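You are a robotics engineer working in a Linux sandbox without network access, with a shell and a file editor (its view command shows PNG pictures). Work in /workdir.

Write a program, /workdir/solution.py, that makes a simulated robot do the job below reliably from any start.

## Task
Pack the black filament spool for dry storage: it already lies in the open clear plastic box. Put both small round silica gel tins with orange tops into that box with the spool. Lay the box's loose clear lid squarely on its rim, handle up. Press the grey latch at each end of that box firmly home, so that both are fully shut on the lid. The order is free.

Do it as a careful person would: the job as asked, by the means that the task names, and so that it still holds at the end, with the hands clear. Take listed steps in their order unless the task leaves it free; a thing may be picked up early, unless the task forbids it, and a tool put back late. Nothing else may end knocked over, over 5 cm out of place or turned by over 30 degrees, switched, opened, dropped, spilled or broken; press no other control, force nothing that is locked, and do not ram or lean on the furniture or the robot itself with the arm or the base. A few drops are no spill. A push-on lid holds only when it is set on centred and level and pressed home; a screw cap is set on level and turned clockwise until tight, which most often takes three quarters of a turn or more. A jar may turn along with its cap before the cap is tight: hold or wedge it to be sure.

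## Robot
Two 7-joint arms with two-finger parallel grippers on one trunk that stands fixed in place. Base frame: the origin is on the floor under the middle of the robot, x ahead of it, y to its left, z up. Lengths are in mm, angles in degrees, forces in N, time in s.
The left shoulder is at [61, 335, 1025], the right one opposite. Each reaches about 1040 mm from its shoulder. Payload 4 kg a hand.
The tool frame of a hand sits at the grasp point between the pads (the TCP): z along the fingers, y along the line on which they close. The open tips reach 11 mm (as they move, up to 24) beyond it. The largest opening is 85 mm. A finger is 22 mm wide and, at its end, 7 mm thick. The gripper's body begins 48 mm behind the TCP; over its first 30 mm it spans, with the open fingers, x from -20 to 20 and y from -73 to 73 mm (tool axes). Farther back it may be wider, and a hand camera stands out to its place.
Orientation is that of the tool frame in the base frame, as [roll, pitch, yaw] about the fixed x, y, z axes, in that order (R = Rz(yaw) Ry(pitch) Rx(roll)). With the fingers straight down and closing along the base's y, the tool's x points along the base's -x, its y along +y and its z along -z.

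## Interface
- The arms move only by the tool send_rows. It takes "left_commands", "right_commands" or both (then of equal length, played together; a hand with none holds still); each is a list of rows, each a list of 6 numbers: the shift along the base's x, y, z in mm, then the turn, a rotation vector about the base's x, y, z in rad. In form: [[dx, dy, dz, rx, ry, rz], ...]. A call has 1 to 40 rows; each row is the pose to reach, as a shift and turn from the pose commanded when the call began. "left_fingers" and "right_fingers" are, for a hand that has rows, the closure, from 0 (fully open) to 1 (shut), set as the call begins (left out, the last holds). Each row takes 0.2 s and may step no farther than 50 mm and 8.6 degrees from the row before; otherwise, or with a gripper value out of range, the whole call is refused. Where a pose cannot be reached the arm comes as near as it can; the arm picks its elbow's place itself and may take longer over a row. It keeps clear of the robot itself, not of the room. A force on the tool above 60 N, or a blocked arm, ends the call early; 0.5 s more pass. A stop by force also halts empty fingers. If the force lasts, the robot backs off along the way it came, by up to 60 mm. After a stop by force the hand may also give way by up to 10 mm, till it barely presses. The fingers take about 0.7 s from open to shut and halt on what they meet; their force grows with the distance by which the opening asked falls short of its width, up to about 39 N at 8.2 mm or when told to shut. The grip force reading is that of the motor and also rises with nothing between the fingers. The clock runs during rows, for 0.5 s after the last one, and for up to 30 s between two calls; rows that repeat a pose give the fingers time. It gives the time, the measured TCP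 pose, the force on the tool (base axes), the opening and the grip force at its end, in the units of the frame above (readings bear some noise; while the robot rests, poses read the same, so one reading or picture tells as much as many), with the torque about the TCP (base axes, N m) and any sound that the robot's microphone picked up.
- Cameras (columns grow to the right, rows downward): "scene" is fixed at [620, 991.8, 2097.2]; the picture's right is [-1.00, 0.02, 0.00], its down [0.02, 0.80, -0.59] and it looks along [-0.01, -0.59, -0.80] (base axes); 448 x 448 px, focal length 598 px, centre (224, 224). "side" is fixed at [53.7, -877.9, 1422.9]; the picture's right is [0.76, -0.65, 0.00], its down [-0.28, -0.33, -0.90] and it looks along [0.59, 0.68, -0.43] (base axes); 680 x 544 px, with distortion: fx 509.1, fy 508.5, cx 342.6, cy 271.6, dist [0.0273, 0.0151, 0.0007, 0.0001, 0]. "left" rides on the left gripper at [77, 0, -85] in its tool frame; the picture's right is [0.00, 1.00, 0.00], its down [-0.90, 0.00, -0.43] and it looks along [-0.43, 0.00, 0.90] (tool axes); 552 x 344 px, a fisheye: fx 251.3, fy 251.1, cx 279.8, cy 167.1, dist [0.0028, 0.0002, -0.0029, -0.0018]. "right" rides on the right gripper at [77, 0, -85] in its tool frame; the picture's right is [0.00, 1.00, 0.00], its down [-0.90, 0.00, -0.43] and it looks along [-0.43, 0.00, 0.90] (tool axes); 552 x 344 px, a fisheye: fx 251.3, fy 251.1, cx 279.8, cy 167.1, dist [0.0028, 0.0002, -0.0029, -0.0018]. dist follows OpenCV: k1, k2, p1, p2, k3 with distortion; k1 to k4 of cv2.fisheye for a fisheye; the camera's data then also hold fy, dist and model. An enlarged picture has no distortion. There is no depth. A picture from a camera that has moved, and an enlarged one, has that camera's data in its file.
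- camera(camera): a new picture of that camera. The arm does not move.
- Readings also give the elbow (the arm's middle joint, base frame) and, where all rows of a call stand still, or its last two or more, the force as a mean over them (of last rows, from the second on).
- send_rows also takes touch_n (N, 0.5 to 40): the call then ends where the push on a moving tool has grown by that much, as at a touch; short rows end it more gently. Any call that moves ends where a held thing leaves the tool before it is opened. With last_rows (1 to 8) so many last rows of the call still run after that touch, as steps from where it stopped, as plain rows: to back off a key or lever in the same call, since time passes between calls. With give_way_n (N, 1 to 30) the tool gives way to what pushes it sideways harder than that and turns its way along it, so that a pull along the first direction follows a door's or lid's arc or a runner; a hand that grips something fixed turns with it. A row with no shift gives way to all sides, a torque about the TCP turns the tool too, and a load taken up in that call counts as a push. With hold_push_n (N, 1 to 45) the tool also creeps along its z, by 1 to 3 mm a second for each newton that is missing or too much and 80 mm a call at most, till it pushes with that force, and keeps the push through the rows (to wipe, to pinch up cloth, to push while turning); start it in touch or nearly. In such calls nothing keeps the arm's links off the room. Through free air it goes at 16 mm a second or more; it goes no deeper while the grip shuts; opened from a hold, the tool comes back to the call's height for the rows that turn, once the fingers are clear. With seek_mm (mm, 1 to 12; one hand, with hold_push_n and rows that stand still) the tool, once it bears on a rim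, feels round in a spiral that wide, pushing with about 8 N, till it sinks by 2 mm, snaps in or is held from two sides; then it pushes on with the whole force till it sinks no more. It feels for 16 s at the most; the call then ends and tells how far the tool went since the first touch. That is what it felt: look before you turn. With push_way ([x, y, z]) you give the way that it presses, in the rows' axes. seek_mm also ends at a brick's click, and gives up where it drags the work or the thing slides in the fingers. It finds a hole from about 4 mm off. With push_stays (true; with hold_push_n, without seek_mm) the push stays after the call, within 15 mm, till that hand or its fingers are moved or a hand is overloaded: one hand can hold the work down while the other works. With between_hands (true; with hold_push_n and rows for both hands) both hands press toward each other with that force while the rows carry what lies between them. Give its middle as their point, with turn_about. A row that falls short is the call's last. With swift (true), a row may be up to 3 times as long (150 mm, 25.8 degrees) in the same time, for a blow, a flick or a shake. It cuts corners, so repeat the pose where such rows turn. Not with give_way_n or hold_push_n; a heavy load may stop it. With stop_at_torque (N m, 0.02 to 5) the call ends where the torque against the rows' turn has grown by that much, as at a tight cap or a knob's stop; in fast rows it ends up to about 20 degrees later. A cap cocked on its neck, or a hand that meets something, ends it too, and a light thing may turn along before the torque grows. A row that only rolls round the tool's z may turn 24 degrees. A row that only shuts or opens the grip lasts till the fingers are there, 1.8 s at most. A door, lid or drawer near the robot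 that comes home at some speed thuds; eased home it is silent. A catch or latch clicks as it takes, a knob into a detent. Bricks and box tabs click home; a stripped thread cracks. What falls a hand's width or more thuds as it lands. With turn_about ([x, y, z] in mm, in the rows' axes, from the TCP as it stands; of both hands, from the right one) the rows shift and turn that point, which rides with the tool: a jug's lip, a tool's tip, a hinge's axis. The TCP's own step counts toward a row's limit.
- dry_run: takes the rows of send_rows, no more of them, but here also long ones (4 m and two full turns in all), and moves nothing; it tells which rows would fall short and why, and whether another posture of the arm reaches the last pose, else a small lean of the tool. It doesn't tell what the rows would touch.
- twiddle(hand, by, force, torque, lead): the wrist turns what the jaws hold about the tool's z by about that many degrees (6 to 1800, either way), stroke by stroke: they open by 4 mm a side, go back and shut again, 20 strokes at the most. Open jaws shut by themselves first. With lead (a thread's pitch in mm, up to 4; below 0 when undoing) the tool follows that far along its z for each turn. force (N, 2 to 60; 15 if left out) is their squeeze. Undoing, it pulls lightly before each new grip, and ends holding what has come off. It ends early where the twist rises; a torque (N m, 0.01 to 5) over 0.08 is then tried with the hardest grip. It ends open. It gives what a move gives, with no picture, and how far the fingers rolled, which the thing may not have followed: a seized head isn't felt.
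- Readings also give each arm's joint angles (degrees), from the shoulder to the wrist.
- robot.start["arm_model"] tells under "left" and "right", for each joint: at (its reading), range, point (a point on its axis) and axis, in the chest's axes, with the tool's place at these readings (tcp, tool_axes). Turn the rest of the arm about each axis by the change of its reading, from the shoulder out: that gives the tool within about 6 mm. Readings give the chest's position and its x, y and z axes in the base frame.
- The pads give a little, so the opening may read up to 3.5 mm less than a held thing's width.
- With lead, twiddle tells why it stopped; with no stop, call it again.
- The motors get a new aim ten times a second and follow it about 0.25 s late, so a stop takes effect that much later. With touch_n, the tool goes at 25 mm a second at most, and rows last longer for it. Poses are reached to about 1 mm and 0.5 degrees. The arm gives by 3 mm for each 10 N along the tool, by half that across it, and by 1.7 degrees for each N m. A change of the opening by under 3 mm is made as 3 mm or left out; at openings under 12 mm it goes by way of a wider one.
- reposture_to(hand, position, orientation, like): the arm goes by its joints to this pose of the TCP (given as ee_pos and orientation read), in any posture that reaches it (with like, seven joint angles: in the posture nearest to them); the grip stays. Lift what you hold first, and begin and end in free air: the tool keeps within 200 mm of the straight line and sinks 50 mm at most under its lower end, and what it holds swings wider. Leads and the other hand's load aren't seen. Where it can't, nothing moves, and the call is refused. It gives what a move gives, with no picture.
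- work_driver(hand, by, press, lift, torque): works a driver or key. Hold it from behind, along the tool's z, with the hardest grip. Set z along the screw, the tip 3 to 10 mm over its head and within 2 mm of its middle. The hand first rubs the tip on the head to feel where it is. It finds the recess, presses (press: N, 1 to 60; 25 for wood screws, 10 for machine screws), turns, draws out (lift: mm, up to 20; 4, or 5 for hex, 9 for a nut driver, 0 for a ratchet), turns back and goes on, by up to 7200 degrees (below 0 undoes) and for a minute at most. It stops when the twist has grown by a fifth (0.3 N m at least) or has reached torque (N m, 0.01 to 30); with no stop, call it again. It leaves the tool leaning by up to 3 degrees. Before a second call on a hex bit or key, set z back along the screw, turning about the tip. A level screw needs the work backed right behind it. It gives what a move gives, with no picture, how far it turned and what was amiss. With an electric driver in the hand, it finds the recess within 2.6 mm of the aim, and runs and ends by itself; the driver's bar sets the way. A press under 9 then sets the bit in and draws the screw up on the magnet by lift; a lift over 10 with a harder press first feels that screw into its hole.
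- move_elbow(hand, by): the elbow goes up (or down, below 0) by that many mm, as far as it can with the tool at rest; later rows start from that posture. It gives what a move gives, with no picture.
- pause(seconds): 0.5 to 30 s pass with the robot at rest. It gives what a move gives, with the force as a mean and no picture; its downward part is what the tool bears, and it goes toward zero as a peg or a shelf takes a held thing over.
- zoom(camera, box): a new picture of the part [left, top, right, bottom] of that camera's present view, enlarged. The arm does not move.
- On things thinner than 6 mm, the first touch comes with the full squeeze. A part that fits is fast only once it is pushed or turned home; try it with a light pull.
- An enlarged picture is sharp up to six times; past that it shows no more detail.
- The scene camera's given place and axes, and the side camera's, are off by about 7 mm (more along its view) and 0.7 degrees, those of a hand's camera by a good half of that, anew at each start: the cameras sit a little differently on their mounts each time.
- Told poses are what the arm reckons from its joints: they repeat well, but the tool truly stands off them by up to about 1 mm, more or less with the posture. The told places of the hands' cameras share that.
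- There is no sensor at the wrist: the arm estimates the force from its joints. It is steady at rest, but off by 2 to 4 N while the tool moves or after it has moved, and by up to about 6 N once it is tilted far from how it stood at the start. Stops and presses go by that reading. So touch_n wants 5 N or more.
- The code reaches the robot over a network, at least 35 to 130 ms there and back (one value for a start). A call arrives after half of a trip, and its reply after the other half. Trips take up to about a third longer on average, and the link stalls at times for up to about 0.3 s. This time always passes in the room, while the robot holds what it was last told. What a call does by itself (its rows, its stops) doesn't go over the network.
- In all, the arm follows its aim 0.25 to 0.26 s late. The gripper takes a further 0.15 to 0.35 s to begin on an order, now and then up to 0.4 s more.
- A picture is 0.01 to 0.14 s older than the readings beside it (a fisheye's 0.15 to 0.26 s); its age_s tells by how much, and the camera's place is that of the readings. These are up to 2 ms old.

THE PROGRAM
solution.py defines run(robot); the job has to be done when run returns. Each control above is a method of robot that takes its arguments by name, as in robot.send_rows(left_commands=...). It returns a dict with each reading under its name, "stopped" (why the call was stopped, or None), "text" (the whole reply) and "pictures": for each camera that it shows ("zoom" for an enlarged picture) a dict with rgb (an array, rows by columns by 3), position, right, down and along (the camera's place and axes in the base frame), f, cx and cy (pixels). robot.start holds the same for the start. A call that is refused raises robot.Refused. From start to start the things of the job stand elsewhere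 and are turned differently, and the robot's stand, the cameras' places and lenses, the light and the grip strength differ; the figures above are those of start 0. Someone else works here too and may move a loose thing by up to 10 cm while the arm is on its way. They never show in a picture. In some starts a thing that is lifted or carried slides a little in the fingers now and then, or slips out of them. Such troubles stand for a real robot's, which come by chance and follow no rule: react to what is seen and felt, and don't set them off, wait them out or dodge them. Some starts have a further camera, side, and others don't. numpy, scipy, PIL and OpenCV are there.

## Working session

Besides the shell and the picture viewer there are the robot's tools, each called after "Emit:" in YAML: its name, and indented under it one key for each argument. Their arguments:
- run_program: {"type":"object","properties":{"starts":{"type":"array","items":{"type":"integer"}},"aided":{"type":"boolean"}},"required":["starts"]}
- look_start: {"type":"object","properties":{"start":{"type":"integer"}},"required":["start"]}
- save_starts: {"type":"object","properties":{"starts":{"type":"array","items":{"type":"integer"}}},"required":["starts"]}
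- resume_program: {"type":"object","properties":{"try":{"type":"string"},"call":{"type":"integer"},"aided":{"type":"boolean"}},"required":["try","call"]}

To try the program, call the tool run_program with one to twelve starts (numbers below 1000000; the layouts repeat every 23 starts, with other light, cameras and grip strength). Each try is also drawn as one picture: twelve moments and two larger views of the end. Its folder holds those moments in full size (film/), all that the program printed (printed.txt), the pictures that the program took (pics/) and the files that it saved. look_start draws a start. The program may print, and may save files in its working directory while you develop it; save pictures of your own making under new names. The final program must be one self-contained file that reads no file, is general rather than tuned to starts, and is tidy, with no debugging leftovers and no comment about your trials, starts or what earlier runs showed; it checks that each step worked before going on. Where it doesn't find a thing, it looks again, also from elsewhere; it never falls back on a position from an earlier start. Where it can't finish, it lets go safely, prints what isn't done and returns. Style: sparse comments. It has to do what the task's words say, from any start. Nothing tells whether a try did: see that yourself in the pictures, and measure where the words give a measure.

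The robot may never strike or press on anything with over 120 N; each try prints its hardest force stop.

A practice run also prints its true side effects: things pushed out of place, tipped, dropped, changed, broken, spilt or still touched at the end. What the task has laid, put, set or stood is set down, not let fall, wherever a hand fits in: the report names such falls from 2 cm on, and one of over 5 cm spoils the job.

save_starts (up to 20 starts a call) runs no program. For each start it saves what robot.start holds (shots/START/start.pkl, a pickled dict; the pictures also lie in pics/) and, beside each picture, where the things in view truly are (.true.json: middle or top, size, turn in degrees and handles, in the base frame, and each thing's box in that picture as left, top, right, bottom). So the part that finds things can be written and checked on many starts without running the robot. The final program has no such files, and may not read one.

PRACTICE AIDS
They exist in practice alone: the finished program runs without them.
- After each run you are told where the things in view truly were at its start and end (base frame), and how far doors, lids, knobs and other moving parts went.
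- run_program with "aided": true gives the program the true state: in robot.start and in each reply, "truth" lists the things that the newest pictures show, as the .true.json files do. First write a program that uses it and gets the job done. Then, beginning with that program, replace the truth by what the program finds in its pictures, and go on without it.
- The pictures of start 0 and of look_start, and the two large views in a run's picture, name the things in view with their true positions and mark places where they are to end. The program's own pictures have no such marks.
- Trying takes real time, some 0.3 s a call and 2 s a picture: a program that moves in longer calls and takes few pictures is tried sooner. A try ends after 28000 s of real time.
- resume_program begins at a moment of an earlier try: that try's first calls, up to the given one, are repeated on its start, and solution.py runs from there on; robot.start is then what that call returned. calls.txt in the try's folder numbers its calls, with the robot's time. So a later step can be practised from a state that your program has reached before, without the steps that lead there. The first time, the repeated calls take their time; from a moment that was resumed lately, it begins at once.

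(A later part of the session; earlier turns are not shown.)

Emit:
run_program:
  starts: [124,125,126,127,128,129,130,131,132,133,134,135]

```text
start 124: the program ran to its end; ended at 315 s after 129 calls; force stops 0; side effects: none; picture: runs/047_start124/film.png
truly, at the start (base frame, mm): silica gel tin middle [92.0, 658.0, 751.0], turned -45.0 degrees; low storage box top [495.0, 566.0, 744.0], turned 45.0 degrees; silica gel tin middle [276.0, 491.0, 751.0], turned 124.0 degrees; low storage box lid middle [834.0, 198.0, 765.0], turned -45.0 degrees; low storage box rim top [495.0, 566.0, 980.0], turned 45.0 degrees; low storage box front latch middle [695.0, 366.0, 950.0], turned to 70.0 degrees (shut 0.0, open 70.0); low storage box back latch middle [295.0, 765.0, 950.0], turned to 70.0 degrees (shut 0.0, open 70.0)
truly, at the end (base frame, mm): silica gel tin middle [371.0, 619.0, 755.0], turned -54.0 degrees; low storage box top [492.0, 565.0, 744.0], turned 45.0 degrees; silica gel tin middle [455.0, 676.0, 755.0], turned 121.0 degrees; low storage box lid middle [494.0, 565.0, 993.0], turned 45.0 degrees; low storage box rim top [492.0, 565.0, 980.0], turned 45.0 degrees; low storage box front latch middle [671.0, 385.0, 972.0], turned to 0.0 degrees (shut 0.0, open 70.0); low storage box back latch middle [314.0, 744.0, 972.0], turned to 0.0 degrees (shut 0.0, open 70.0); mouse middle [110.0, 923.0, 761.0], turned -20.0 degrees; mouse mat middle [170.0, 926.0, 741.0], turned -42.0 degrees; shaft coupler middle [1082.0, 355.0, 949.0], turned -45.0 degrees; filament spool middle [576.0, 495.0, 775.0], turned 45.0 degrees; shaft coupler middle [1108.0, 334.0, 949.0], turned -62.0 degrees
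truly, parts that move: low storage box front latch turns from 0 (shut) to 70 (open) degrees: 70 at the start, -0 to 70 on the way, 0 at the end; low storage box back latch turns from 0 (shut) to 70 (open) degrees: 70 at the start, -0 to 70 on the way, 0 at the end; mouse wheel turns from 0 (shut) to 360 (open) degrees: 0 at the start, 0 to 0 on the way, 0 at the end; keyboard right key slides from 0 (shut) to 4 (open) mm: -0 at the start, -0 to -0 on the way, -0 at the end; left desk unit top drawer slides from 0 (shut) to 400 (open) mm: 0 at the start, 0 to 0 on the way, 0 at the end; left desk unit fourth drawer slides from 0 (shut) to 400 (open) mm: 0 at the start, 0 to 0 on the way, 0 at the end; middle desk unit top drawer slides from 0 (shut) to 400 (open) mm: 0 at the start, 0 to 0 on the way, 0 at the end; middle desk unit fourth drawer slides from 0 (shut) to 400 (open) mm: 0 at the start, 0 to 0 on the way, 0 at the end

start 125: the program ran to its end; ended at 331 s after 146 calls; force stops 0; side effects: none; picture: runs/047_start125/film.png
truly, at the start (base frame, mm): silica gel tin middle [577.0, 531.0, 751.0], turned -90.0 degrees; low storage box top [800.0, 150.0, 744.0], turned 0.0 degrees; silica gel tin middle [588.0, 312.0, 751.0], turned 161.0 degrees; low storage box lid middle [780.0, -350.0, 765.0], turned -90.0 degrees; low storage box rim top [800.0, 150.0, 980.0], turned 0.0 degrees; low storage box front latch middle [800.0, -132.0, 950.0], turned to 70.0 degrees (shut 0.0, open 70.0); low storage box back latch middle [800.0, 432.0, 950.0], turned to 70.0 degrees (shut 0.0, open 70.0)
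truly, at the end (base frame, mm): silica gel tin middle [825.0, 266.0, 755.0], turned -90.0 degrees; low storage box top [799.0, 143.0, 744.0], turned 0.0 degrees; silica gel tin middle [878.0, 216.0, 755.0], turned 136.0 degrees; low storage box lid middle [799.0, 144.0, 993.0], turned 1.0 degrees; low storage box rim top [799.0, 143.0, 980.0], turned 0.0 degrees; low storage box front latch middle [801.0, -110.0, 972.0], turned to 0.0 degrees (shut 0.0, open 70.0); low storage box back latch middle [798.0, 397.0, 972.0], turned to 0.0 degrees (shut 0.0, open 70.0); shaft coupler middle [1067.0, -414.0, 949.0], turned -90.0 degrees; mouse middle [780.0, 675.0, 761.0], turned -65.0 degrees; mouse mat middle [825.0, 635.0, 741.0], turned -87.0 degrees; shaft coupler middle [1069.0, -448.0, 949.0], turned -107.0 degrees; bed spring middle [1064.0, -411.0, 884.0], turned -97.0 degrees; filament spool middle [810.0, 35.0, 775.0], turned 0.0 degrees; bed spring middle [1063.0, -437.0, 884.0], turned -87.0 degrees; orange organiser top row left drawer middle [1104.0, -448.0, 948.0], slid to 0.0 (shut 0.0, open 80.0); bed spring middle [1063.0, -464.0, 884.0], turned -87.0 degrees
truly, parts that move: low storage box front latch turns from 0 (shut) to 70 (open) degrees: 70 at the start, -0 to 70 on the way, 0 at the end; low storage box back latch turns from 0 (shut) to 70 (open) degrees: 70 at the start, -0 to 70 on the way, 0 at the end; mouse wheel turns from 0 (shut) to 360 (open) degrees: 0 at the start, 0 to 0 on the way, 0 at the end; office chair seat turns from 0 (shut) to 360 (open) degrees: -0 at the start, -0 to -0 on the way, -0 at the end; keyboard right key slides from 0 (shut) to 4 (open) mm: -0 at the start, -0 to -0 on the way, -0 at the end; left desk unit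 top drawer slides from 0 (shut) to 400 (open) mm: 0 at the start, 0 to 0 on the way, 0 at the end; left desk unit fourth drawer slides from 0 (shut) to 400 (open) mm: 0 at the start, 0 to 0 on the way, 0 at the end; keyboard down key slides from 0 (shut) to 4 (open) mm: -0 at the start, -0 to -0 on the way, -0 at the end

start 126: the program ran to its end; ended at 306 s after 122 calls; force stops 0; side effects: none; picture: runs/047_start126/film.png
truly, at the start (base frame, mm): silica gel tin middle [226.0, 539.0, 751.0], turned 50.0 degrees; low storage box top [495.0, 566.0, 744.0], turned 45.0 degrees; silica gel tin middle [141.0, 608.0, 751.0], turned -45.0 degrees; low storage box lid middle [834.0, 198.0, 765.0], turned -45.0 degrees; low storage box rim top [495.0, 566.0, 980.0], turned 45.0 degrees; low storage box front latch middle [694.0, 366.0, 950.0], turned to 70.0 degrees (shut 0.0, open 70.0); low storage box back latch middle [295.0, 765.0, 950.0], turned to 70.0 degrees (shut 0.0, open 70.0); low storage box middle [495.0, 566.0, 860.0], turned 45.0 degrees
truly, at the end (base frame, mm): silica gel tin middle [479.0, 655.0, 755.0], turned 79.0 degrees; low storage box top [492.0, 565.0, 744.0], turned 45.0 degrees; silica gel tin middle [369.0, 620.0, 755.0], turned -15.0 degrees; low storage box lid middle [494.0, 565.0, 993.0], turned 45.0 degrees; low storage box rim top [492.0, 565.0, 980.0], turned 45.0 degrees; low storage box front latch middle [671.0, 386.0, 972.0], turned to 0.0 degrees (shut 0.0, open 70.0); low storage box back latch middle [314.0, 745.0, 972.0], turned to 0.0 degrees (shut 0.0, open 70.0); mouse middle [109.0, 923.0, 761.0], turned -20.0 degrees; mouse mat middle [169.0, 926.0, 741.0], turned -42.0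 degrees; shaft coupler middle [1082.0, 356.0, 949.0], turned -45.0 degrees; filament spool middle [576.0, 496.0, 775.0], turned 45.0 degrees; shaft coupler middle [1108.0, 334.0, 949.0], turned -62.0 degrees
truly, parts that move: low storage box front latch turns from 0 (shut) to 70 (open) degrees: 70 at the start, -0 to 70 on the way, 0 at the end; low storage box back latch turns from 0 (shut) to 70 (open) degrees: 70 at the start, -0 to 70 on the way, 0 at the end; keyboard right key slides from 0 (shut) to 4 (open) mm: -0 at the start, -0 to -0 on the way, -0 at the end; mouse wheel turns from 0 (shut) to 360 (open) degrees: -0 at the start, -0 to -0 on the way, -0 at the end; left desk unit top drawer slides from 0 (shut) to 400 (open) mm: 0 at the start, 0 to 0 on the way, 0 at the end; left desk unit fourth drawer slides from 0 (shut) to 400 (open) mm: 0 at the start, 0 to 0 on the way, 0 at the end; middle desk unit top drawer slides from 0 (shut) to 400 (open) mm: 0 at the start, 0 to 0 on the way, 0 at the end; middle desk unit fourth drawer slides from 0 (shut) to 400 (open) mm: 0 at the start, 0 to 0 on the way, 0 at the end

start 127: the program ran to its end; ended at 325 s after 137 calls; force stops 0; side effects: none; picture: runs/047_start127/film.png
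truly, at the start (base frame, mm): silica gel tin middle [530.0, 450.0, 751.0], turned -90.0 degrees; low storage box top [750.0, 100.0, 744.0], turned 0.0 degrees; silica gel tin middle [536.0, 253.0, 751.0], turned -153.0 degrees; low storage box lid middle [730.0, -400.0, 765.0], turned -90.0 degrees; low storage box rim top [750.0, 100.0, 980.0], turned 0.0 degrees; low storage box front latch middle [750.0, -182.0, 950.0], turned to 70.0 degrees (shut 0.0, open 70.0); low storage box back latch middle [750.0, 382.0, 950.0], turned to 70.0 degrees (shut 0.0, open 70.0)
truly, at the end (base frame, mm): silica gel tin middle [727.0, 199.0, 755.0], turned -101.0 degrees; low storage box top [750.0, 99.0, 744.0], turned 0.0 degrees; silica gel tin middle [801.0, 199.0, 755.0], turned -135.0 degrees; low storage box lid middle [750.0, 100.0, 993.0], turned 0.0 degrees; low storage box rim top [750.0, 99.0, 980.0], turned 0.0 degrees; low storage box front latch middle [751.0, -154.0, 972.0], turned to 0.0 degrees (shut 0.0, open 70.0); low storage box back latch middle [749.0, 352.0, 972.0], turned to 0.0 degrees (shut 0.0, open 70.0); shaft coupler middle [1016.0, -464.0, 949.0], turned -90.0 degrees; mouse middle [730.0, 625.0, 761.0], turned -65.0 degrees; shaft coupler middle [1019.0, -498.0, 949.0], turned -107.0 degrees; mouse mat middle [775.0, 585.0, 741.0], turned -87.0 degrees; bed spring middle [1014.0, -461.0, 884.0], turned -97.0 degrees; bed spring middle [1013.0, -487.0, 884.0], turned -87.0 degrees; orange organiser top row left drawer middle [1054.0, -498.0, 948.0], slid to 0.0 (shut 0.0, open 80.0); bed spring middle [1013.0, -514.0, 884.0], turned -87.0 degrees; filament spool middle [761.0, -9.0, 775.0], turned 0.0 degrees
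truly, parts that move: low storage box front latch turns from 0 (shut) to 70 (open) degrees: 70 at the start, -0 to 70 on the way, 0 at the end; low storage box back latch turns from 0 (shut) to 70 (open) degrees: 70 at the start, -0 to 70 on the way, 0 at the end; desk light power switch slides from 0 (shut) to 14 (open) mm: 14 at the start, 14 to 14 on the way, 14 at the end; mouse wheel turns from 0 (shut) to 360 (open) degrees: 0 at the start, 0 to 0 on the way, 0 at the end; keyboard right key slides from 0 (shut) to 4 (open) mm: -0 at the start, -0 to -0 on the way, -0 at the end; keyboard down key slides from 0 (shut) to 4 (open) mm: -0 at the start, -0 to -0 on the way, -0 at the end; left desk unit top drawer slides from 0 (shut) to 400 (open) mm: 0 at the start, 0 to 0 on the way, 0 at the end; left desk unit fourth drawer slides from 0 (shut) to 400 (open) mm: 0 at the start, 0 to 0 on the way, 0 at the end

start 128: the program ran to its end; ended at 405 s after 160 calls; force stops 0; side effects: none; picture: runs/047_start128/film.png
truly, at the start (base frame, mm): silica gel tin middle [530.0, 500.0, 751.0], turned -90.0 degrees; low storage box top [750.0, 150.0, 744.0], turned 0.0 degrees; silica gel tin middle [530.0, 430.0, 751.0], turned -90.0 degrees; low storage box lid middle [720.0, -330.0, 765.0], turned 83.0 degrees; low storage box rim top [750.0, 150.0, 980.0], turned 0.0 degrees; low storage box front latch middle [750.0, -132.0, 950.0], turned to 70.0 degrees (shut 0.0, open 70.0); low storage box back latch middle [750.0, 432.0, 950.0], turned to 70.0 degrees (shut 0.0, open 70.0)
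truly, at the end (base frame, mm): silica gel tin middle [724.0, 277.0, 755.0], turned -171.0 degrees; low storage box top [749.0, 150.0, 744.0], turned 0.0 degrees; silica gel tin middle [751.0, 201.0, 755.0], turned -135.0 degrees; low storage box lid middle [748.0, 152.0, 993.0], turned 0.0 degrees; low storage box rim top [749.0, 150.0, 980.0], turned 0.0 degrees; low storage box front latch middle [749.0, -103.0, 972.0], turned to 0.0 degrees (shut 0.0, open 70.0); low storage box back latch middle [749.0, 404.0, 972.0], turned to 0.0 degrees (shut 0.0, open 70.0); shaft coupler middle [1017.0, -414.0, 949.0], turned -90.0 degrees; mouse middle [730.0, 675.0, 761.0], turned -65.0 degrees; mouse mat middle [775.0, 635.0, 741.0], turned -87.0 degrees; shaft coupler middle [1019.0, -448.0, 949.0], turned -107.0 degrees; bed spring middle [1014.0, -411.0, 884.0], turned -97.0 degrees; bed spring middle [1013.0, -437.0, 884.0], turned -87.0 degrees; orange organiser top row left drawer middle [1054.0, -448.0, 948.0], slid to 0.0 (shut 0.0, open 80.0); filament spool middle [759.0, 42.0, 775.0], turned 0.0 degrees; bed spring middle [1013.0, -464.0, 884.0], turned -87.0 degrees
truly, parts that move: low storage box front latch turns from 0 (shut) to 70 (open) degrees: 70 at the start, -0 to 70 on the way, 0 at the end; low storage box back latch turns from 0 (shut) to 70 (open) degrees: 70 at the start, -0 to 70 on the way, 0 at the end; keyboard right key slides from 0 (shut) to 4 (open) mm: -0 at the start, -0 to -0 on the way, -0 at the end; keyboard down key slides from 0 (shut) to 4 (open) mm: -0 at the start, -0 to -0 on the way, -0 at the end; mouse wheel turns from 0 (shut) to 360 (open) degrees: -0 at the start, -0 to -0 on the way, -0 at the end; left desk unit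 top drawer slides from 0 (shut) to 400 (open) mm: 0 at the start, 0 to 0 on the way, 0 at the end; left desk unit fourth drawer slides from 0 (shut) to 400 (open) mm: 0 at the start, 0 to 0 on the way, 0 at the end; left desk unit middle drawer slides from 0 (shut) to 400 (open) mm: 0 at the start, 0 to 0 on the way, 0 at the end

start 129: the program ran to its end; ended at 280 s after 117 calls; force stops 0; side effects: none; picture: runs/047_start129/film.png
truly, at the start (base frame, mm): silica gel tin middle [92.0, 658.0, 751.0], turned -45.0 degrees; low storage box top [495.0, 566.0, 744.0], turned 45.0 degrees; silica gel tin middle [243.0, 511.0, 751.0], turned 12.0 degrees; low storage box lid middle [834.0, 198.0, 765.0], turned -45.0 degrees; low storage box rim top [495.0, 566.0, 980.0], turned 45.0 degrees; low storage box front latch middle [695.0, 366.0, 950.0], turned to 70.0 degrees (shut 0.0, open 70.0); low storage box back latch middle [295.0, 765.0, 950.0], turned to 70.0 degrees (shut 0.0, open 70.0)
truly, at the end (base frame, mm): silica gel tin middle [370.0, 622.0, 755.0], turned -39.0 degrees; low storage box top [493.0, 566.0, 744.0], turned 45.0 degrees; silica gel tin middle [457.0, 678.0, 755.0], turned 2.0 degrees; low storage box lid middle [493.0, 568.0, 993.0], turned 45.0 degrees; low storage box rim top [493.0, 566.0, 980.0], turned 45.0 degrees; low storage box front latch middle [671.0, 387.0, 972.0], turned to 0.0 degrees (shut 0.0, open 70.0); low storage box back latch middle [314.0, 745.0, 972.0], turned to 0.0 degrees (shut 0.0, open 70.0); mouse middle [110.0, 923.0, 761.0], turned -20.0 degrees; mouse mat middle [170.0, 926.0, 741.0], turned -42.0 degrees; shaft coupler middle [1082.0, 355.0, 949.0], turned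 -45.0 degrees; filament spool middle [576.0, 497.0, 775.0], turned 45.0 degrees; shaft coupler middle [1108.0, 334.0, 949.0], turned -62.0 degrees; bed spring middle [1078.0, 355.0, 884.0], turned -52.0 degrees
truly, parts that move: low storage box front latch turns from 0 (shut) to 70 (open) degrees: 70 at the start, -0 to 70 on the way, 0 at the end; low storage box back latch turns from 0 (shut) to 70 (open) degrees: 70 at the start, 0 to 70 on the way, 0 at the end; mouse wheel turns from 0 (shut) to 360 (open) degrees: 0 at the start, 0 to 0 on the way, 0 at the end; keyboard right key slides from 0 (shut) to 4 (open) mm: -0 at the start, -0 to -0 on the way, -0 at the end; keyboard down key slides from 0 (shut) to 4 (open) mm: -0 at the start, -0 to -0 on the way, -0 at the end; left desk unit top drawer slides from 0 (shut) to 400 (open) mm: 0 at the start, 0 to 0 on the way, 0 at the end; left desk unit fourth drawer slides from 0 (shut) to 400 (open) mm: 0 at the start, 0 to 0 on the way, 0 at the end; middle desk unit top drawer slides from 0 (shut) to 400 (open) mm: 0 at the start, 0 to 0 on the way, 0 at the end

start 130: the program ran to its end; ended at 349 s after 147 calls; force stops 0; side effects: none; picture: runs/047_start130/film.png
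truly, at the start (base frame, mm): silica gel tin middle [530.0, 450.0, 751.0], turned -90.0 degrees; low storage box top [750.0, 100.0, 744.0], turned 0.0 degrees; silica gel tin middle [528.0, 322.0, 751.0], turned -5.0 degrees; low storage box lid middle [730.0, -400.0, 765.0], turned -90.0 degrees; low storage box rim top [750.0, 100.0, 980.0], turned 0.0 degrees; low storage box front latch middle [750.0, -182.0, 950.0], turned to 70.0 degrees (shut 0.0, open 70.0); low storage box back latch middle [750.0, 382.0, 950.0], turned to 70.0 degrees (shut 0.0, open 70.0)
truly, at the end (base frame, mm): silica gel tin middle [826.0, 200.0, 755.0], turned -17.0 degrees; low storage box top [751.0, 99.0, 744.0], turned 0.0 degrees; silica gel tin middle [753.0, 175.0, 755.0], turned 20.0 degrees; low storage box lid middle [751.0, 100.0, 993.0], turned 0.0 degrees; low storage box rim top [751.0, 99.0, 980.0], turned 0.0 degrees; low storage box front latch middle [752.0, -154.0, 972.0], turned to 0.0 degrees (shut 0.0, open 70.0); low storage box back latch middle [750.0, 352.0, 972.0], turned to 0.0 degrees (shut 0.0, open 70.0); shaft coupler middle [1016.0, -464.0, 949.0], turned -90.0 degrees; mouse middle [730.0, 625.0, 761.0], turned -65.0 degrees; shaft coupler middle [1019.0, -498.0, 949.0], turned -107.0 degrees; mouse mat middle [775.0, 585.0, 741.0], turned -87.0 degrees; bed spring middle [1014.0, -461.0, 884.0], turned -97.0 degrees; bed spring middle [1013.0, -487.0, 884.0], turned -87.0 degrees; orange organiser top row left drawer middle [1054.0, -498.0, 948.0], slid to 0.0 (shut 0.0, open 80.0); bed spring middle [1013.0, -514.0, 884.0], turned -87.0 degrees; filament spool middle [762.0, -9.0, 775.0], turned 0.0 degrees
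truly, parts that move: low storage box front latch turns from 0 (shut) to 70 (open) degrees: 70 at the start, -0 to 70 on the way, 0 at the end; low storage box back latch turns from 0 (shut) to 70 (open) degrees: 70 at the start, -0 to 70 on the way, 0 at the end; mouse wheel turns from 0 (shut) to 360 (open) degrees: 0 at the start, 0 to 0 on the way, -0 at the end; keyboard right key slides from 0 (shut) to 4 (open) mm: -0 at the start, -0 to -0 on the way, -0 at the end; keyboard down key slides from 0 (shut) to 4 (open) mm: -0 at the start, -0 to -0 on the way, -0 at the end; left desk unit top drawer slides from 0 (shut) to 400 (open) mm: 0 at the start, 0 to 0 on the way, 0 at the end; left desk unit fourth drawer slides from 0 (shut) to 400 (open) mm: 0 at the start, 0 to 0 on the way, 0 at the end; left desk unit middle drawer slides from 0 (shut) to 400 (open) mm: 0 at the start, 0 to 0 on the way, 0 at the end
The tin is not where it was seen.

start 131: the program ran to its end; ended at 366 s after 155 calls; force stops 0; side effects: none; picture: runs/047_start131/film.png
truly, at the start (base frame, mm): silica gel tin middle [530.0, 450.0, 751.0], turned -90.0 degrees; low storage box top [750.0, 100.0, 744.0], turned 0.0 degrees; silica gel tin middle [537.0, 287.0, 751.0], turned 86.0 degrees; low storage box lid middle [730.0, -400.0, 765.0], turned -90.0 degrees; low storage box rim top [750.0, 100.0, 980.0], turned 0.0 degrees; low storage box front latch middle [750.0, -182.0, 950.0], turned to 70.0 degrees (shut 0.0, open 70.0); low storage box back latch middle [750.0, 382.0, 950.0], turned to 70.0 degrees (shut 0.0, open 70.0)
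truly, at the end (base frame, mm): silica gel tin middle [800.0, 224.0, 755.0], turned -89.0 degrees; low storage box top [751.0, 99.0, 744.0], turned 0.0 degrees; silica gel tin middle [727.0, 199.0, 755.0], turned 23.0 degrees; low storage box lid middle [750.0, 101.0, 993.0], turned 1.0 degrees; low storage box rim top [751.0, 99.0, 980.0], turned 0.0 degrees; low storage box front latch middle [753.0, -154.0, 972.0], turned to 0.0 degrees (shut 0.0, open 70.0); low storage box back latch middle [749.0, 352.0, 972.0], turned to 0.0 degrees (shut 0.0, open 70.0); shaft coupler middle [1016.0, -464.0, 949.0], turned -90.0 degrees; mouse middle [730.0, 625.0, 761.0], turned -65.0 degrees; shaft coupler middle [1019.0, -498.0, 949.0], turned -107.0 degrees; mouse mat middle [775.0, 585.0, 741.0], turned -87.0 degrees; bed spring middle [1013.0, -487.0, 884.0], turned -87.0 degrees; orange organiser top row left drawer middle [1054.0, -498.0, 948.0], slid to 0.0 (shut 0.0, open 80.0); bed spring middle [1013.0, -514.0, 884.0], turned -87.0 degrees; filament spool middle [762.0, -9.0, 775.0], turned 0.0 degrees; orange organiser second row left drawer middle [1054.0, -498.0, 886.0], slid to 0.0 (shut 0.0, open 80.0)
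truly, parts that move: low storage box front latch turns from 0 (shut) to 70 (open) degrees: 70 at the start, -0 to 70 on the way, 0 at the end; low storage box back latch turns from 0 (shut) to 70 (open) degrees: 70 at the start, -0 to 70 on the way, 0 at the end; desk light power switch slides from 0 (shut) to 14 (open) mm: 14 at the start, 14 to 14 on the way, 14 at the end; office chair seat turns from 0 (shut) to 360 (open) degrees: -0 at the start, -0 to -0 on the way, -0 at the end; keyboard right key slides from 0 (shut) to 4 (open) mm: -0 at the start, -0 to -0 on the way, -0 at the end; keyboard down key slides from 0 (shut) to 4 (open) mm: -0 at the start, -0 to -0 on the way, -0 at the end; mouse wheel turns from 0 (shut) to 360 (open) degrees: 0 at the start, 0 to 0 on the way, 0 at the end; left desk unit top drawer slides from 0 (shut) to 400 (open) mm: 0 at the start, 0 to 0 on the way, 0 at the end
The tin is not where it was seen.

start 132: the program ran to its end; ended at 449 s after 182 calls; force stops 0; side effects: none; picture: runs/047_start132/film.png
truly, at the start (base frame, mm): silica gel tin middle [530.0, 450.0, 751.0], turned -90.0 degrees; low storage box top [750.0, 100.0, 744.0], turned 0.0 degrees; silica gel tin middle [538.0, 263.0, 751.0], turned 1.0 degrees; low storage box lid middle [730.0, -400.0, 765.0], turned -90.0 degrees; low storage box rim top [750.0, 100.0, 980.0], turned 0.0 degrees; low storage box front latch middle [750.0, -182.0, 950.0], turned to 70.0 degrees (shut 0.0, open 70.0); low storage box back latch middle [750.0, 382.0, 950.0], turned to 70.0 degrees (shut 0.0, open 70.0)
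truly, at the end (base frame, mm): silica gel tin middle [727.0, 199.0, 755.0], turned -90.0 degrees; low storage box top [751.0, 99.0, 744.0], turned 0.0 degrees; silica gel tin middle [799.0, 201.0, 755.0], turned 0.0 degrees; low storage box lid middle [750.0, 101.0, 993.0], turned 0.0 degrees; low storage box rim top [751.0, 99.0, 980.0], turned 0.0 degrees; low storage box front latch middle [752.0, -154.0, 972.0], turned to 0.0 degrees (shut 0.0, open 70.0); low storage box back latch middle [750.0, 352.0, 972.0], turned to 0.0 degrees (shut 0.0, open 70.0); shaft coupler middle [1016.0, -464.0, 949.0], turned -90.0 degrees; mouse wheel middle [757.0, 638.0, 770.0], turned to 0.0 degrees (shut 0.0, open 360.0); shaft coupler middle [1019.0, -498.0, 949.0], turned -107.0 degrees; mouse middle [730.0, 625.0, 761.0], turned -65.0 degrees; mouse mat middle [775.0, 585.0, 741.0], turned -87.0 degrees; bed spring middle [1014.0, -461.0, 884.0], turned -97.0 degrees; bed spring middle [1013.0, -487.0, 884.0], turned -87.0 degrees; orange organiser top row left drawer middle [1054.0, -498.0, 948.0], slid to 0.0 (shut 0.0, open 80.0); bed spring middle [1013.0, -514.0, 884.0], turned -87.0 degrees
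truly, parts that move: low storage box front latch turns from 0 (shut) to 70 (open) degrees: 70 at the start, -0 to 70 on the way, 0 at the end; low storage box back latch turns from 0 (shut) to 70 (open) degrees: 70 at the start, -0 to 70 on the way, 0 at the end; mouse wheel turns from 0 (shut) to 360 (open) degrees: 0 at the start, 0 to 0 on the way, 0 at the end; desk light power switch slides from 0 (shut) to 14 (open) mm: 14 at the start, 14 to 14 on the way, 14 at the end; keyboard right key slides from 0 (shut) to 4 (open) mm: -0 at the start, -0 to -0 on the way, -0 at the end; keyboard down key slides from 0 (shut) to 4 (open) mm: -0 at the start, -0 to -0 on the way, -0 at the end; left desk unit top drawer slides from 0 (shut) to 400 (open) mm: 0 at the start, 0 to 0 on the way, 0 at the end; left desk unit fourth drawer slides from 0 (shut) to 400 (open) mm: 0 at the start, 0 to 0 on the way, 0 at the end
The left arm stopped: stopped in row 8 (left hand): the held thing left the tool; the commanded pose is now the measured one.
The left hand missed its grip.

start 133: the program ran to its end; ended at 404 s after 170 calls; force stops 0; side effects: none; picture: runs/047_start133/film.png
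truly, at the start (base frame, mm): silica gel tin middle [530.0, 508.0, 751.0], turned -174.0 degrees; low storage box top [750.0, 100.0, 744.0], turned 0.0 degrees; silica gel tin middle [530.0, 380.0, 751.0], turned -90.0 degrees; low storage box lid middle [730.0, -400.0, 765.0], turned -90.0 degrees; low storage box rim top [750.0, 100.0, 980.0], turned 0.0 degrees; low storage box front latch middle [750.0, -182.0, 950.0], turned to 70.0 degrees (shut 0.0, open 70.0); low storage box back latch middle [750.0, 382.0, 950.0], turned to 70.0 degrees (shut 0.0, open 70.0)
truly, at the end (base frame, mm): silica gel tin middle [803.0, 226.0, 755.0], turned -148.0 degrees; low storage box top [752.0, 100.0, 744.0], turned 0.0 degrees; silica gel tin middle [727.0, 200.0, 755.0], turned -75.0 degrees; low storage box lid middle [750.0, 102.0, 993.0], turned 0.0 degrees; low storage box rim top [752.0, 100.0, 980.0], turned 0.0 degrees; low storage box front latch middle [753.0, -153.0, 972.0], turned to 0.0 degrees (shut 0.0, open 70.0); low storage box back latch middle [751.0, 353.0, 972.0], turned to 0.0 degrees (shut 0.0, open 70.0); shaft coupler middle [1016.0, -464.0, 949.0], turned -90.0 degrees; mouse middle [730.0, 625.0, 761.0], turned -65.0 degrees; shaft coupler middle [1019.0, -498.0, 949.0], turned -107.0 degrees; mouse mat middle [775.0, 585.0, 741.0], turned -87.0 degrees; bed spring middle [1014.0, -461.0, 884.0], turned -97.0 degrees; bed spring middle [1013.0, -487.0, 884.0], turned -87.0 degrees; orange organiser top row left drawer middle [1054.0, -498.0, 948.0], slid to 0.0 (shut 0.0, open 80.0); filament spool middle [763.0, -8.0, 775.0], turned 0.0 degrees; orange organiser second row left drawer middle [1054.0, -498.0, 886.0], slid to 0.0 (shut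 0.0, open 80.0)
truly, parts that move: low storage box front latch turns from 0 (shut) to 70 (open) degrees: 70 at the start, -0 to 70 on the way, 0 at the end; low storage box back latch turns from 0 (shut) to 70 (open) degrees: 70 at the start, -0 to 70 on the way, 0 at the end; office chair seat turns from 0 (shut) to 360 (open) degrees: -0 at the start, -0 to -0 on the way, -0 at the end; keyboard right key slides from 0 (shut) to 4 (open) mm: -0 at the start, -0 to -0 on the way, -0 at the end; keyboard down key slides from 0 (shut) to 4 (open) mm: -0 at the start, -0 to -0 on the way, -0 at the end; mouse wheel turns from 0 (shut) to 360 (open) degrees: -0 at the start, -0 to -0 on the way, 0 at the end; left desk unit top drawer slides from 0 (shut) to 400 (open) mm: 0 at the start, 0 to 0 on the way, 0 at the end; left desk unit fourth drawer slides from 0 (shut) to 400 (open) mm: 0 at the start, 0 to 0 on the way, 0 at the end
The left hand missed its grip.

start 134: the program ran to its end; ended at 417 s after 177 calls; force stops 0; side effects: none; picture: runs/047_start134/film.png
truly, at the start (base frame, mm): silica gel tin middle [530.0, 450.0, 751.0], turned -90.0 degrees; low storage box top [750.0, 100.0, 744.0], turned 0.0 degrees; silica gel tin middle [542.0, 302.0, 751.0], turned -1.0 degrees; low storage box lid middle [730.0, -400.0, 765.0], turned -90.0 degrees; low storage box rim top [750.0, 100.0, 980.0], turned 0.0 degrees; low storage box front latch middle [750.0, -182.0, 950.0], turned to 70.0 degrees (shut 0.0, open 70.0); low storage box back latch middle [750.0, 382.0, 950.0], turned to 70.0 degrees (shut 0.0, open 70.0)
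truly, at the end (base frame, mm): silica gel tin middle [803.0, 224.0, 755.0], turned -75.0 degrees; low storage box top [753.0, 98.0, 744.0], turned 1.0 degrees; silica gel tin middle [728.0, 198.0, 755.0], turned 48.0 degrees; low storage box lid middle [753.0, 100.0, 993.0], turned 1.0 degrees; low storage box rim top [753.0, 98.0, 980.0], turned 1.0 degrees; low storage box front latch middle [756.0, -155.0, 972.0], turned to 0.0 degrees (shut 0.0, open 70.0); low storage box back latch middle [750.0, 351.0, 972.0], turned to 0.0 degrees (shut 0.0, open 70.0); shaft coupler middle [1016.0, -464.0, 949.0], turned -90.0 degrees; shaft coupler middle [1019.0, -498.0, 949.0], turned -107.0 degrees; mouse middle [730.0, 625.0, 761.0], turned -65.0 degrees; mouse mat middle [775.0, 585.0, 741.0], turned -87.0 degrees; bed spring middle [1013.0, -487.0, 884.0], turned -87.0 degrees; orange organiser top row left drawer middle [1054.0, -498.0, 948.0], slid to 0.0 (shut 0.0, open 80.0); bed spring middle [1013.0, -514.0, 884.0], turned -87.0 degrees; filament spool middle [764.0, -10.0, 775.0], turned 1.0 degrees; orange organiser second row left drawer middle [1054.0, -498.0, 886.0], slid to 0.0 (shut 0.0, open 80.0)
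truly, parts that move: low storage box front latch turns from 0 (shut) to 70 (open) degrees: 70 at the start, -0 to 70 on the way, 0 at the end; low storage box back latch turns from 0 (shut) to 70 (open) degrees: 70 at the start, -0 to 70 on the way, 0 at the end; keyboard right key slides from 0 (shut) to 4 (open) mm: -0 at the start, -0 to -0 on the way, -0 at the end; keyboard down key slides from 0 (shut) to 4 (open) mm: -0 at the start, -0 to -0 on the way, -0 at the end; mouse wheel turns from 0 (shut) to 360 (open) degrees: -0 at the start, -0 to -0 on the way, -0 at the end; left desk unit top drawer slides from 0 (shut) to 400 (open) mm: 0 at the start, 0 to 0 on the way, 0 at the end; left desk unit fourth drawer slides from 0 (shut) to 400 (open) mm: 0 at the start, 0 to 0 on the way, 0 at the end; desk light power switch slides from 0 (shut) to 14 (open) mm: 14 at the start, 14 to 14 on the way, 14 at the end
The left hand missed its grip.

start 135: the program ran to its end; ended at 355 s after 153 calls; force stops 0; side effects: none; picture: runs/047_start135/film.png
truly, at the start (base frame, mm): silica gel tin middle [532.0, 259.0, 751.0], turned 96.0 degrees; low storage box top [750.0, 100.0, 744.0], turned 0.0 degrees; silica gel tin middle [530.0, 380.0, 751.0], turned -90.0 degrees; low storage box lid middle [730.0, -400.0, 765.0], turned -90.0 degrees; low storage box rim top [750.0, 100.0, 980.0], turned 0.0 degrees; low storage box front latch middle [750.0, -182.0, 950.0], turned to 70.0 degrees (shut 0.0, open 70.0); low storage box back latch middle [750.0, 382.0, 950.0], turned to 70.0 degrees (shut 0.0, open 70.0)
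truly, at the end (base frame, mm): silica gel tin middle [802.0, 202.0, 755.0], turned 119.0 degrees; low storage box top [751.0, 100.0, 744.0], turned 0.0 degrees; silica gel tin middle [728.0, 201.0, 755.0], turned -90.0 degrees; low storage box lid middle [750.0, 101.0, 993.0], turned 0.0 degrees; low storage box rim top [751.0, 100.0, 980.0], turned 0.0 degrees; low storage box front latch middle [752.0, -154.0, 972.0], turned to 0.0 degrees (shut 0.0, open 70.0); low storage box back latch middle [750.0, 353.0, 972.0], turned to 0.0 degrees (shut 0.0, open 70.0); shaft coupler middle [1016.0, -464.0, 949.0], turned -90.0 degrees; mouse middle [730.0, 625.0, 761.0], turned -65.0 degrees; shaft coupler middle [1019.0, -498.0, 949.0], turned -107.0 degrees; mouse mat middle [775.0, 585.0, 741.0], turned -87.0 degrees; bed spring middle [1014.0, -461.0, 884.0], turned -97.0 degrees; bed spring middle [1013.0, -487.0, 884.0], turned -87.0 degrees; orange organiser top row left drawer middle [1054.0, -498.0, 948.0], slid to 0.0 (shut 0.0, open 80.0); bed spring middle [1013.0, -514.0, 884.0], turned -87.0 degrees; filament spool middle [761.0, -8.0, 775.0], turned 0.0 degrees
truly, parts that move: low storage box front latch turns from 0 (shut) to 70 (open) degrees: 70 at the start, -0 to 70 on the way, 0 at the end; low storage box back latch turns from 0 (shut) to 70 (open) degrees: 70 at the start, -0 to 70 on the way, 0 at the end; mouse wheel turns from 0 (shut) to 360 (open) degrees: 0 at the start, 0 to 0 on the way, 0 at the end; keyboard right key slides from 0 (shut) to 4 (open) mm: -0 at the start, -0 to -0 on the way, -0 at the end; keyboard down key slides from 0 (shut) to 4 (open) mm: -0 at the start, -0 to -0 on the way, -0 at the end; left desk unit top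 drawer slides from 0 (shut) to 400 (open) mm: 0 at the start, 0 to 0 on the way, 0 at the end; left desk unit fourth drawer slides from 0 (shut) to 400 (open) mm: 0 at the start, 0 to 0 on the way, 0 at the end; orange organiser top row left drawer slides from 0 (shut) to 80 (open) mm: 0 at the start, 0 to 0 on the way, 0 at the end
The left arm stopped: stopped in row 5 (left hand): the held thing left the tool; the commanded pose is now the measured one.
```

```bash
cd /workdir; md5sum solution.py dev/final_candidate_1.py runs/047_start134/solution.py; ls runs | tail -3; ls runs/047_start134; ls runs/047_start134/pics | grep png | tr '\n' ' '; for s in 132 133 134; do echo; echo == $s; head -64 runs/047_start$s/calls.txt | awk '{printf "%s:%s:%s ", $1,$2,substr($4,1,3)}'; done
```

```text
4eab74a169765ba80910a0dfd5d588a7  solution.py
4eab74a169765ba80910a0dfd5d588a7  dev/final_candidate_1.py
4eab74a169765ba80910a0dfd5d588a7  runs/047_start134/solution.py
047_start133
047_start134
047_start135
calls.txt
film
film.png
pics
printed.txt
solution.py
000_left.png 000_right.png 000_scene.png 000_side.png 001_scene.png 005_left.png 008_left.png 012_left.png 015_scene.png 017_left.png 030_left.png 031_scene.png 033_left.png 036_left.png 038_scene.png 040_left.png 047_scene.png 056_left.png 057_scene.png 059_left.png 062_scene.png 064_left.png 079_left.png 080_scene.png 082_left.png 086_scene.png 088_left.png 097_left.png 098_scene.png 100_left.png 105_scene.png 107_left.png 119_left.png 120_scene.png 122_left.png 124_scene.png 126_left.png 132_scene.png 140_left.png 141_scene.png 142_side.png 145_right.png 149_right.png 151_right.png 153_right.png 155_right.png 159_right.png 160_scene.png 168_scene.png 178_right.png 181_right.png 186_scene.png 
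== 132
1:0.1:cam 2:8.9:sen 3:9.0:cam 4:12.6:sen 5:12.6:cam 6:18.1:sen 7:22.0:sen 8:22.1:cam 9:34.1:rep 10:35.9:sen 11:35.9:cam 12:39.0:sen 13:39.0:cam 14:42.6:sen 15:45.0:sen 16:46.3:sen 17:48.9:sen 18:50.8:sen 19:53.4:sen 20:56.7:sen 21:57.4:sen 22:61.0:sen 23:61.0:cam 24:62.4:cam 25:66.3:sen 26:66.3:cam 27:69.4:sen 28:69.4:cam 29:73.5:sen 30:73.5:cam 31:76.6:sen 32:76.6:cam 33:80.2:sen 34:82.6:sen 35:84.1:sen 36:89.1:sen 37:89.1:cam 38:92.0:sen 39:94.1:sen 40:96.2:sen 41:99.4:sen 42:100.1:sen 43:102.3:sen 44:102.3:cam 45:103.6:cam 46:106.6:sen 47:106.7:cam 48:121.0:rep 49:122.7:sen 50:122.8:cam 51:125.8:sen 52:125.8:cam 53:129.5:sen 54:132.0:sen 55:133.3:sen 56:135.2:sen 57:136.5:sen 58:137.8:sen 59:140.0:sen 60:141.7:sen 61:144.1:sen 62:151.4:sen 63:151.5:cam 64:163.6:sen 
== 133
1:0.1:cam 2:10.8:rep 3:12.2:sen 4:12.2:cam 5:16.2:sen 6:16.3:cam 7:21.9:sen 8:26.3:sen 9:26.4:cam 10:36.3:sen 11:36.4:cam 12:39.5:sen 13:39.6:cam 14:43.3:sen 15:45.7:sen 16:47.1:sen 17:50.1:sen 18:52.4:sen 19:54.6:sen 20:58.0:sen 21:58.8:sen 22:62.6:sen 23:62.7:cam 24:64.2:cam 25:68.1:sen 26:68.2:cam 27:71.7:sen 28:71.8:cam 29:74.9:sen 30:75.0:cam 31:78.7:sen 32:80.8:sen 33:83.0:sen 34:87.4:sen 35:88.2:sen 36:91.8:sen 37:91.9:cam 38:93.3:cam 39:96.7:sen 40:96.8:cam 41:108.1:sen 42:108.2:cam 43:111.3:sen 44:111.4:cam 45:115.2:sen 46:117.6:sen 47:119.0:sen 48:121.6:sen 49:123.6:sen 50:125.8:sen 51:129.8:sen 52:130.6:sen 53:135.4:rep 54:137.4:sen 55:137.5:cam 56:138.7:cam 57:142.6:sen 58:142.7:cam 59:144.8:sen 60:148.1:rep 61:149.9:sen 62:150.0:cam 63:153.1:sen 64:153.2:cam 
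== 134
1:0.1:cam 2:9.5:rep 3:10.9:sen 4:11.0:cam 5:15.1:sen 6:15.2:cam 7:20.7:sen 8:25.1:sen 9:25.2:cam 10:34.8:sen 11:34.9:cam 12:38.0:sen 13:38.1:cam 14:41.8:sen 15:44.2:sen 16:45.6:sen 17:48.8:sen 18:50.8:sen 19:53.4:sen 20:57.0:sen 21:57.8:sen 22:61.6:sen 23:61.7:cam 24:63.1:cam 25:67.0:sen 26:67.1:cam 27:70.0:sen 28:70.1:cam 29:74.2:sen 30:74.3:cam 31:77.3:sen 32:77.4:cam 33:81.1:sen 34:83.5:sen 35:85.1:sen 36:90.1:sen 37:90.2:cam 38:93.1:sen 39:95.3:sen 40:97.5:sen 41:100.9:sen 42:101.7:sen 43:104.3:sen 44:104.4:cam 45:105.7:cam 46:109.0:sen 47:109.1:cam 48:119.9:sen 49:120.0:cam 50:123.0:sen 51:123.1:cam 52:126.8:sen 53:129.4:sen 54:130.8:sen 55:135.6:sen 56:137.6:sen 57:140.2:sen 58:143.6:sen 59:144.4:sen 60:151.1:rep 61:152.9:sen 62:153.0:cam 63:154.4:cam 64:158.3:sen 
```

View /workdir/runs/047_start134/film.png

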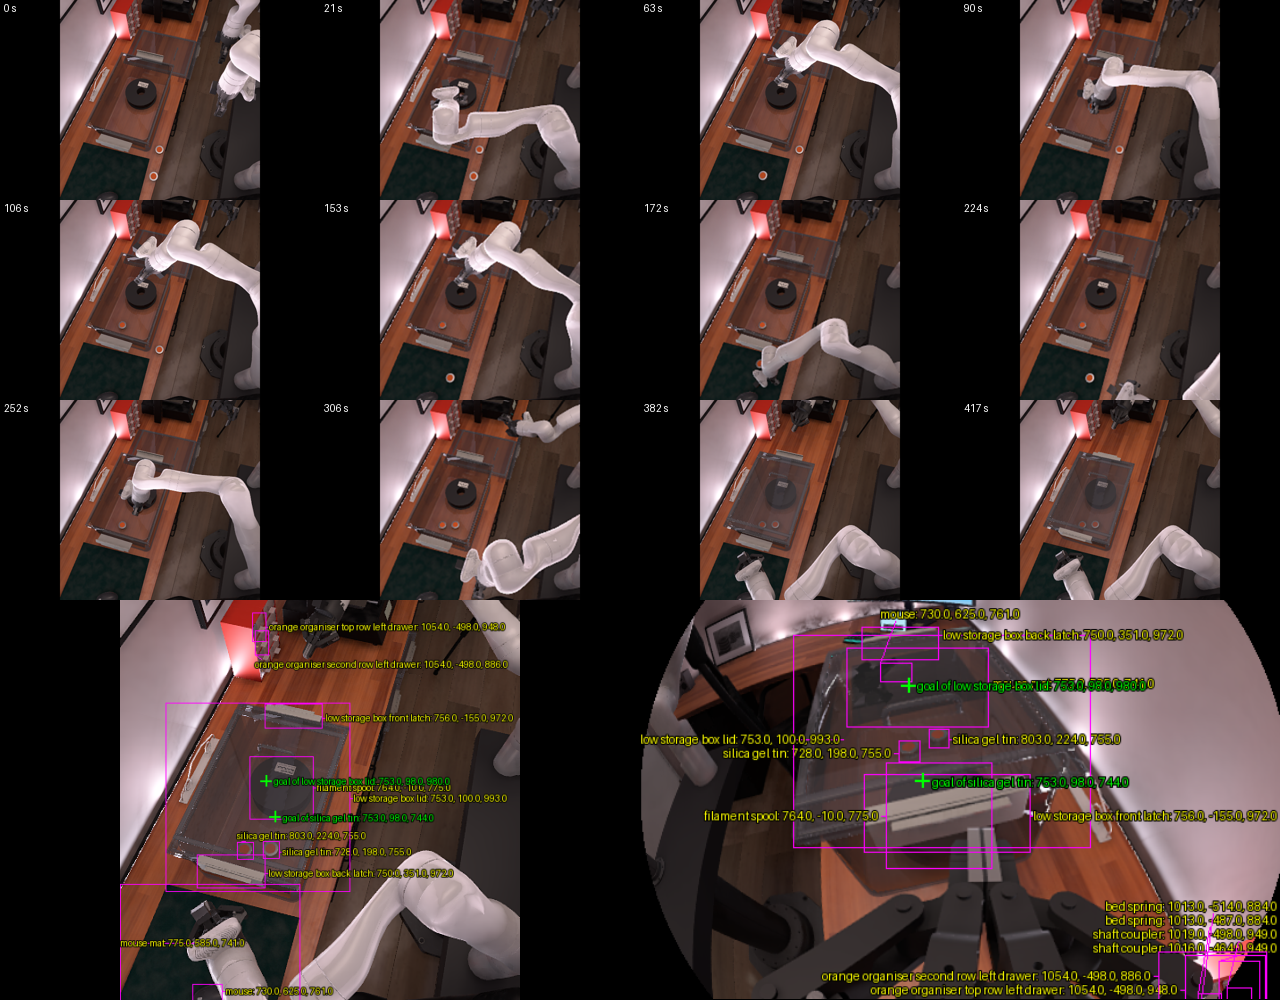

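```bash
cd /workdir; for s in 132 133 134; do echo; echo == $s; sed -n 52,104p runs/047_start$s/calls.txt | awk '{printf "%s:%s:%s ", $1,$2,substr($4,1,3)}'; done; for s in 130 131 135; do echo; echo == $s; sed -n 1,90p runs/047_start$s/calls.txt | awk '{printf "%s:%s:%s ", $1,int($2),substr($4,1,1)}'; done
```

```text
== 132
52:125.8:cam 53:129.5:sen 54:132.0:sen 55:133.3:sen 56:135.2:sen 57:136.5:sen 58:137.8:sen 59:140.0:sen 60:141.7:sen 61:144.1:sen 62:151.4:sen 63:151.5:cam 64:163.6:sen 65:163.6:cam 66:166.6:sen 67:166.7:cam 68:170.4:sen 69:173.0:sen 70:175.3:sen 71:179.7:sen 72:180.4:sen 73:187.8:sen 74:187.8:cam 75:199.5:sen 76:199.6:cam 77:202.6:sen 78:202.6:cam 79:206.2:sen 80:208.6:sen 81:209.9:sen 82:215.5:sen 83:217.4:sen 84:220.0:sen 85:223.3:sen 86:224.2:sen 87:231.2:sen 88:231.2:cam 89:232.6:cam 90:236.2:sen 91:236.2:cam 92:237.8:sen 93:241.2:rep 94:243.0:sen 95:243.0:cam 96:246.0:sen 97:246.1:cam 98:249.7:sen 99:252.0:sen 100:253.6:sen 101:258.3:sen 102:258.4:cam 103:261.2:sen 104:263.5:sen 
== 133
52:130.6:sen 53:135.4:rep 54:137.4:sen 55:137.5:cam 56:138.7:cam 57:142.6:sen 58:142.7:cam 59:144.8:sen 60:148.1:rep 61:149.9:sen 62:150.0:cam 63:153.1:sen 64:153.2:cam 65:156.8:sen 66:159.2:sen 67:160.8:sen 68:165.8:sen 69:165.9:cam 70:168.7:sen 71:170.9:sen 72:173.4:sen 73:176.8:sen 74:177.6:sen 75:180.2:sen 76:180.3:cam 77:188.1:sen 78:188.2:cam 79:191.3:sen 80:191.4:cam 81:195.2:sen 82:197.6:sen 83:199.1:sen 84:202.1:sen 85:204.4:sen 86:206.6:sen 87:210.4:sen 88:211.2:sen 89:215.5:sen 90:215.6:cam 91:216.9:cam 92:220.8:sen 93:220.8:cam 94:223.4:sen 95:223.5:cam 96:226.6:sen 97:226.7:cam 98:230.3:sen 99:232.5:sen 100:234.1:sen 101:239.1:sen 102:239.2:cam 103:242.1:sen 104:244.2:sen 
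== 134
52:126.8:sen 53:129.4:sen 54:130.8:sen 55:135.6:sen 56:137.6:sen 57:140.2:sen 58:143.6:sen 59:144.4:sen 60:151.1:rep 61:152.9:sen 62:153.0:cam 63:154.4:cam 64:158.3:sen 65:158.4:cam 66:160.1:sen 67:163.1:sen 68:163.2:cam 69:166.3:sen 70:166.4:cam 71:170.1:sen 72:172.5:sen 73:174.9:sen 74:179.3:sen 75:180.1:sen 76:184.1:sen 77:184.2:cam 78:185.6:cam 79:189.3:sen 80:189.6:cam 81:194.3:sen 82:199.1:rep 83:200.9:sen 84:201.0:cam 85:204.1:sen 86:204.2:cam 87:208.3:sen 88:210.5:sen 89:211.9:sen 90:214.9:sen 91:216.9:sen 92:219.1:sen 93:223.0:sen 94:223.8:sen 95:228.0:sen 96:228.1:cam 97:229.6:cam 98:233.5:sen 99:233.6:cam 100:236.4:sen 101:236.6:cam 102:239.7:sen 103:239.8:cam 104:243.4:sen 
== 130
1:0:c 2:10:r 3:12:s 4:12:c 5:15:s 6:16:c 7:21:s 8:25:s 9:25:c 10:35:s 11:35:c 12:38:s 13:38:c 14:41:s 15:42:s 16:46:s 17:46:c 18:47:c 19:51:s 20:51:c 21:61:s 22:61:c 23:64:s 24:64:c 25:67:s 26:70:s 27:71:s 28:77:s 29:80:s 30:82:s 31:85:s 32:86:s 33:90:s 34:90:c 35:91:c 36:95:s 37:95:c 38:98:s 39:98:c 40:101:s 41:101:c 42:105:s 43:107:s 44:109:s 45:113:s 46:113:c 47:116:s 48:119:s 49:121:s 50:124:s 51:125:s 52:127:s 53:127:c 54:135:s 55:135:c 56:138:s 57:138:c 58:141:s 59:144:s 60:145:s 61:149:s 62:151:s 63:153:s 64:157:s 65:158:s 66:161:s 67:161:c 68:162:c 69:166:s 70:166:c 71:170:s 72:170:c 73:173:s 74:173:c 75:176:s 76:178:s 77:180:s 78:185:s 79:185:c 80:188:s 81:190:s 82:192:s 83:195:s 84:196:s 85:198:s 86:198:c 87:200:c 88:202:c 89:207:s 90:211:s 
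== 131
1:0:c 2:9:r 3:11:s 4:11:c 5:15:s 6:15:c 7:20:s 8:25:s 9:25:c 10:34:s 11:34:c 12:37:s 13:37:c 14:40:s 15:41:s 16:44:s 17:44:c 18:46:c 19:50:s 20:50:c 21:56:s 22:56:c 23:59:s 24:59:c 25:63:s 26:65:s 27:67:s 28:70:s 29:71:s 30:74:s 31:77:s 32:78:s 33:82:s 34:82:c 35:83:c 36:87:s 37:87:c 38:90:s 39:90:c 40:94:s 41:95:c 42:98:s 43:98:c 44:101:s 45:104:s 46:106:s 47:111:s 48:111:c 49:113:s 50:116:s 51:118:s 52:121:s 53:122:s 54:125:s 55:125:c 56:126:c 57:129:s 58:129:c 59:140:s 60:140:c 61:143:s 62:143:c 63:147:s 64:149:s 65:151:s 66:156:s 67:158:s 68:160:s 69:164:s 70:164:s 71:170:r 72:172:s 73:172:c 74:173:c 75:177:s 76:177:c 77:179:s 78:182:s 79:182:c 80:185:s 81:185:c 82:189:s 83:191:s 84:193:s 85:198:s 86:198:c 87:201:s 88:203:s 89:205:s 90:208:s 
== 135
1:0:c 2:9:s 3:9:c 4:12:s 5:12:c 6:18:s 7:22:s 8:22:c 9:33:s 10:33:c 11:36:s 12:36:c 13:39:s 14:42:s 15:43:s 16:46:s 17:48:s 18:51:s 19:54:s 20:55:s 21:59:s 22:59:c 23:61:c 24:65:s 25:65:c 26:68:s 27:68:c 28:71:s 29:71:c 30:75:s 31:77:s 32:79:s 33:80:s 34:81:s 35:83:s 36:85:s 37:87:s 38:89:s 39:92:s 40:92:c 41:93:c 42:97:s 43:97:c 44:101:s 45:101:c 46:104:s 47:104:c 48:108:s 49:110:s 50:112:s 51:116:s 52:116:c 53:119:s 54:121:s 55:124:s 56:127:s 57:127:s 58:130:s 59:130:c 60:138:r 61:140:s 62:140:c 63:143:s 64:143:c 65:147:s 66:149:s 67:150:s 68:156:s 69:159:s 70:161:s 71:165:s 72:165:s 73:169:s 74:169:c 75:171:c 76:174:s 77:174:c 78:177:s 79:177:c 80:180:s 81:180:c 82:184:s 83:187:s 84:188:s 85:193:s 86:193:c 87:196:s 88:198:s 89:200:s 90:203:s 
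```

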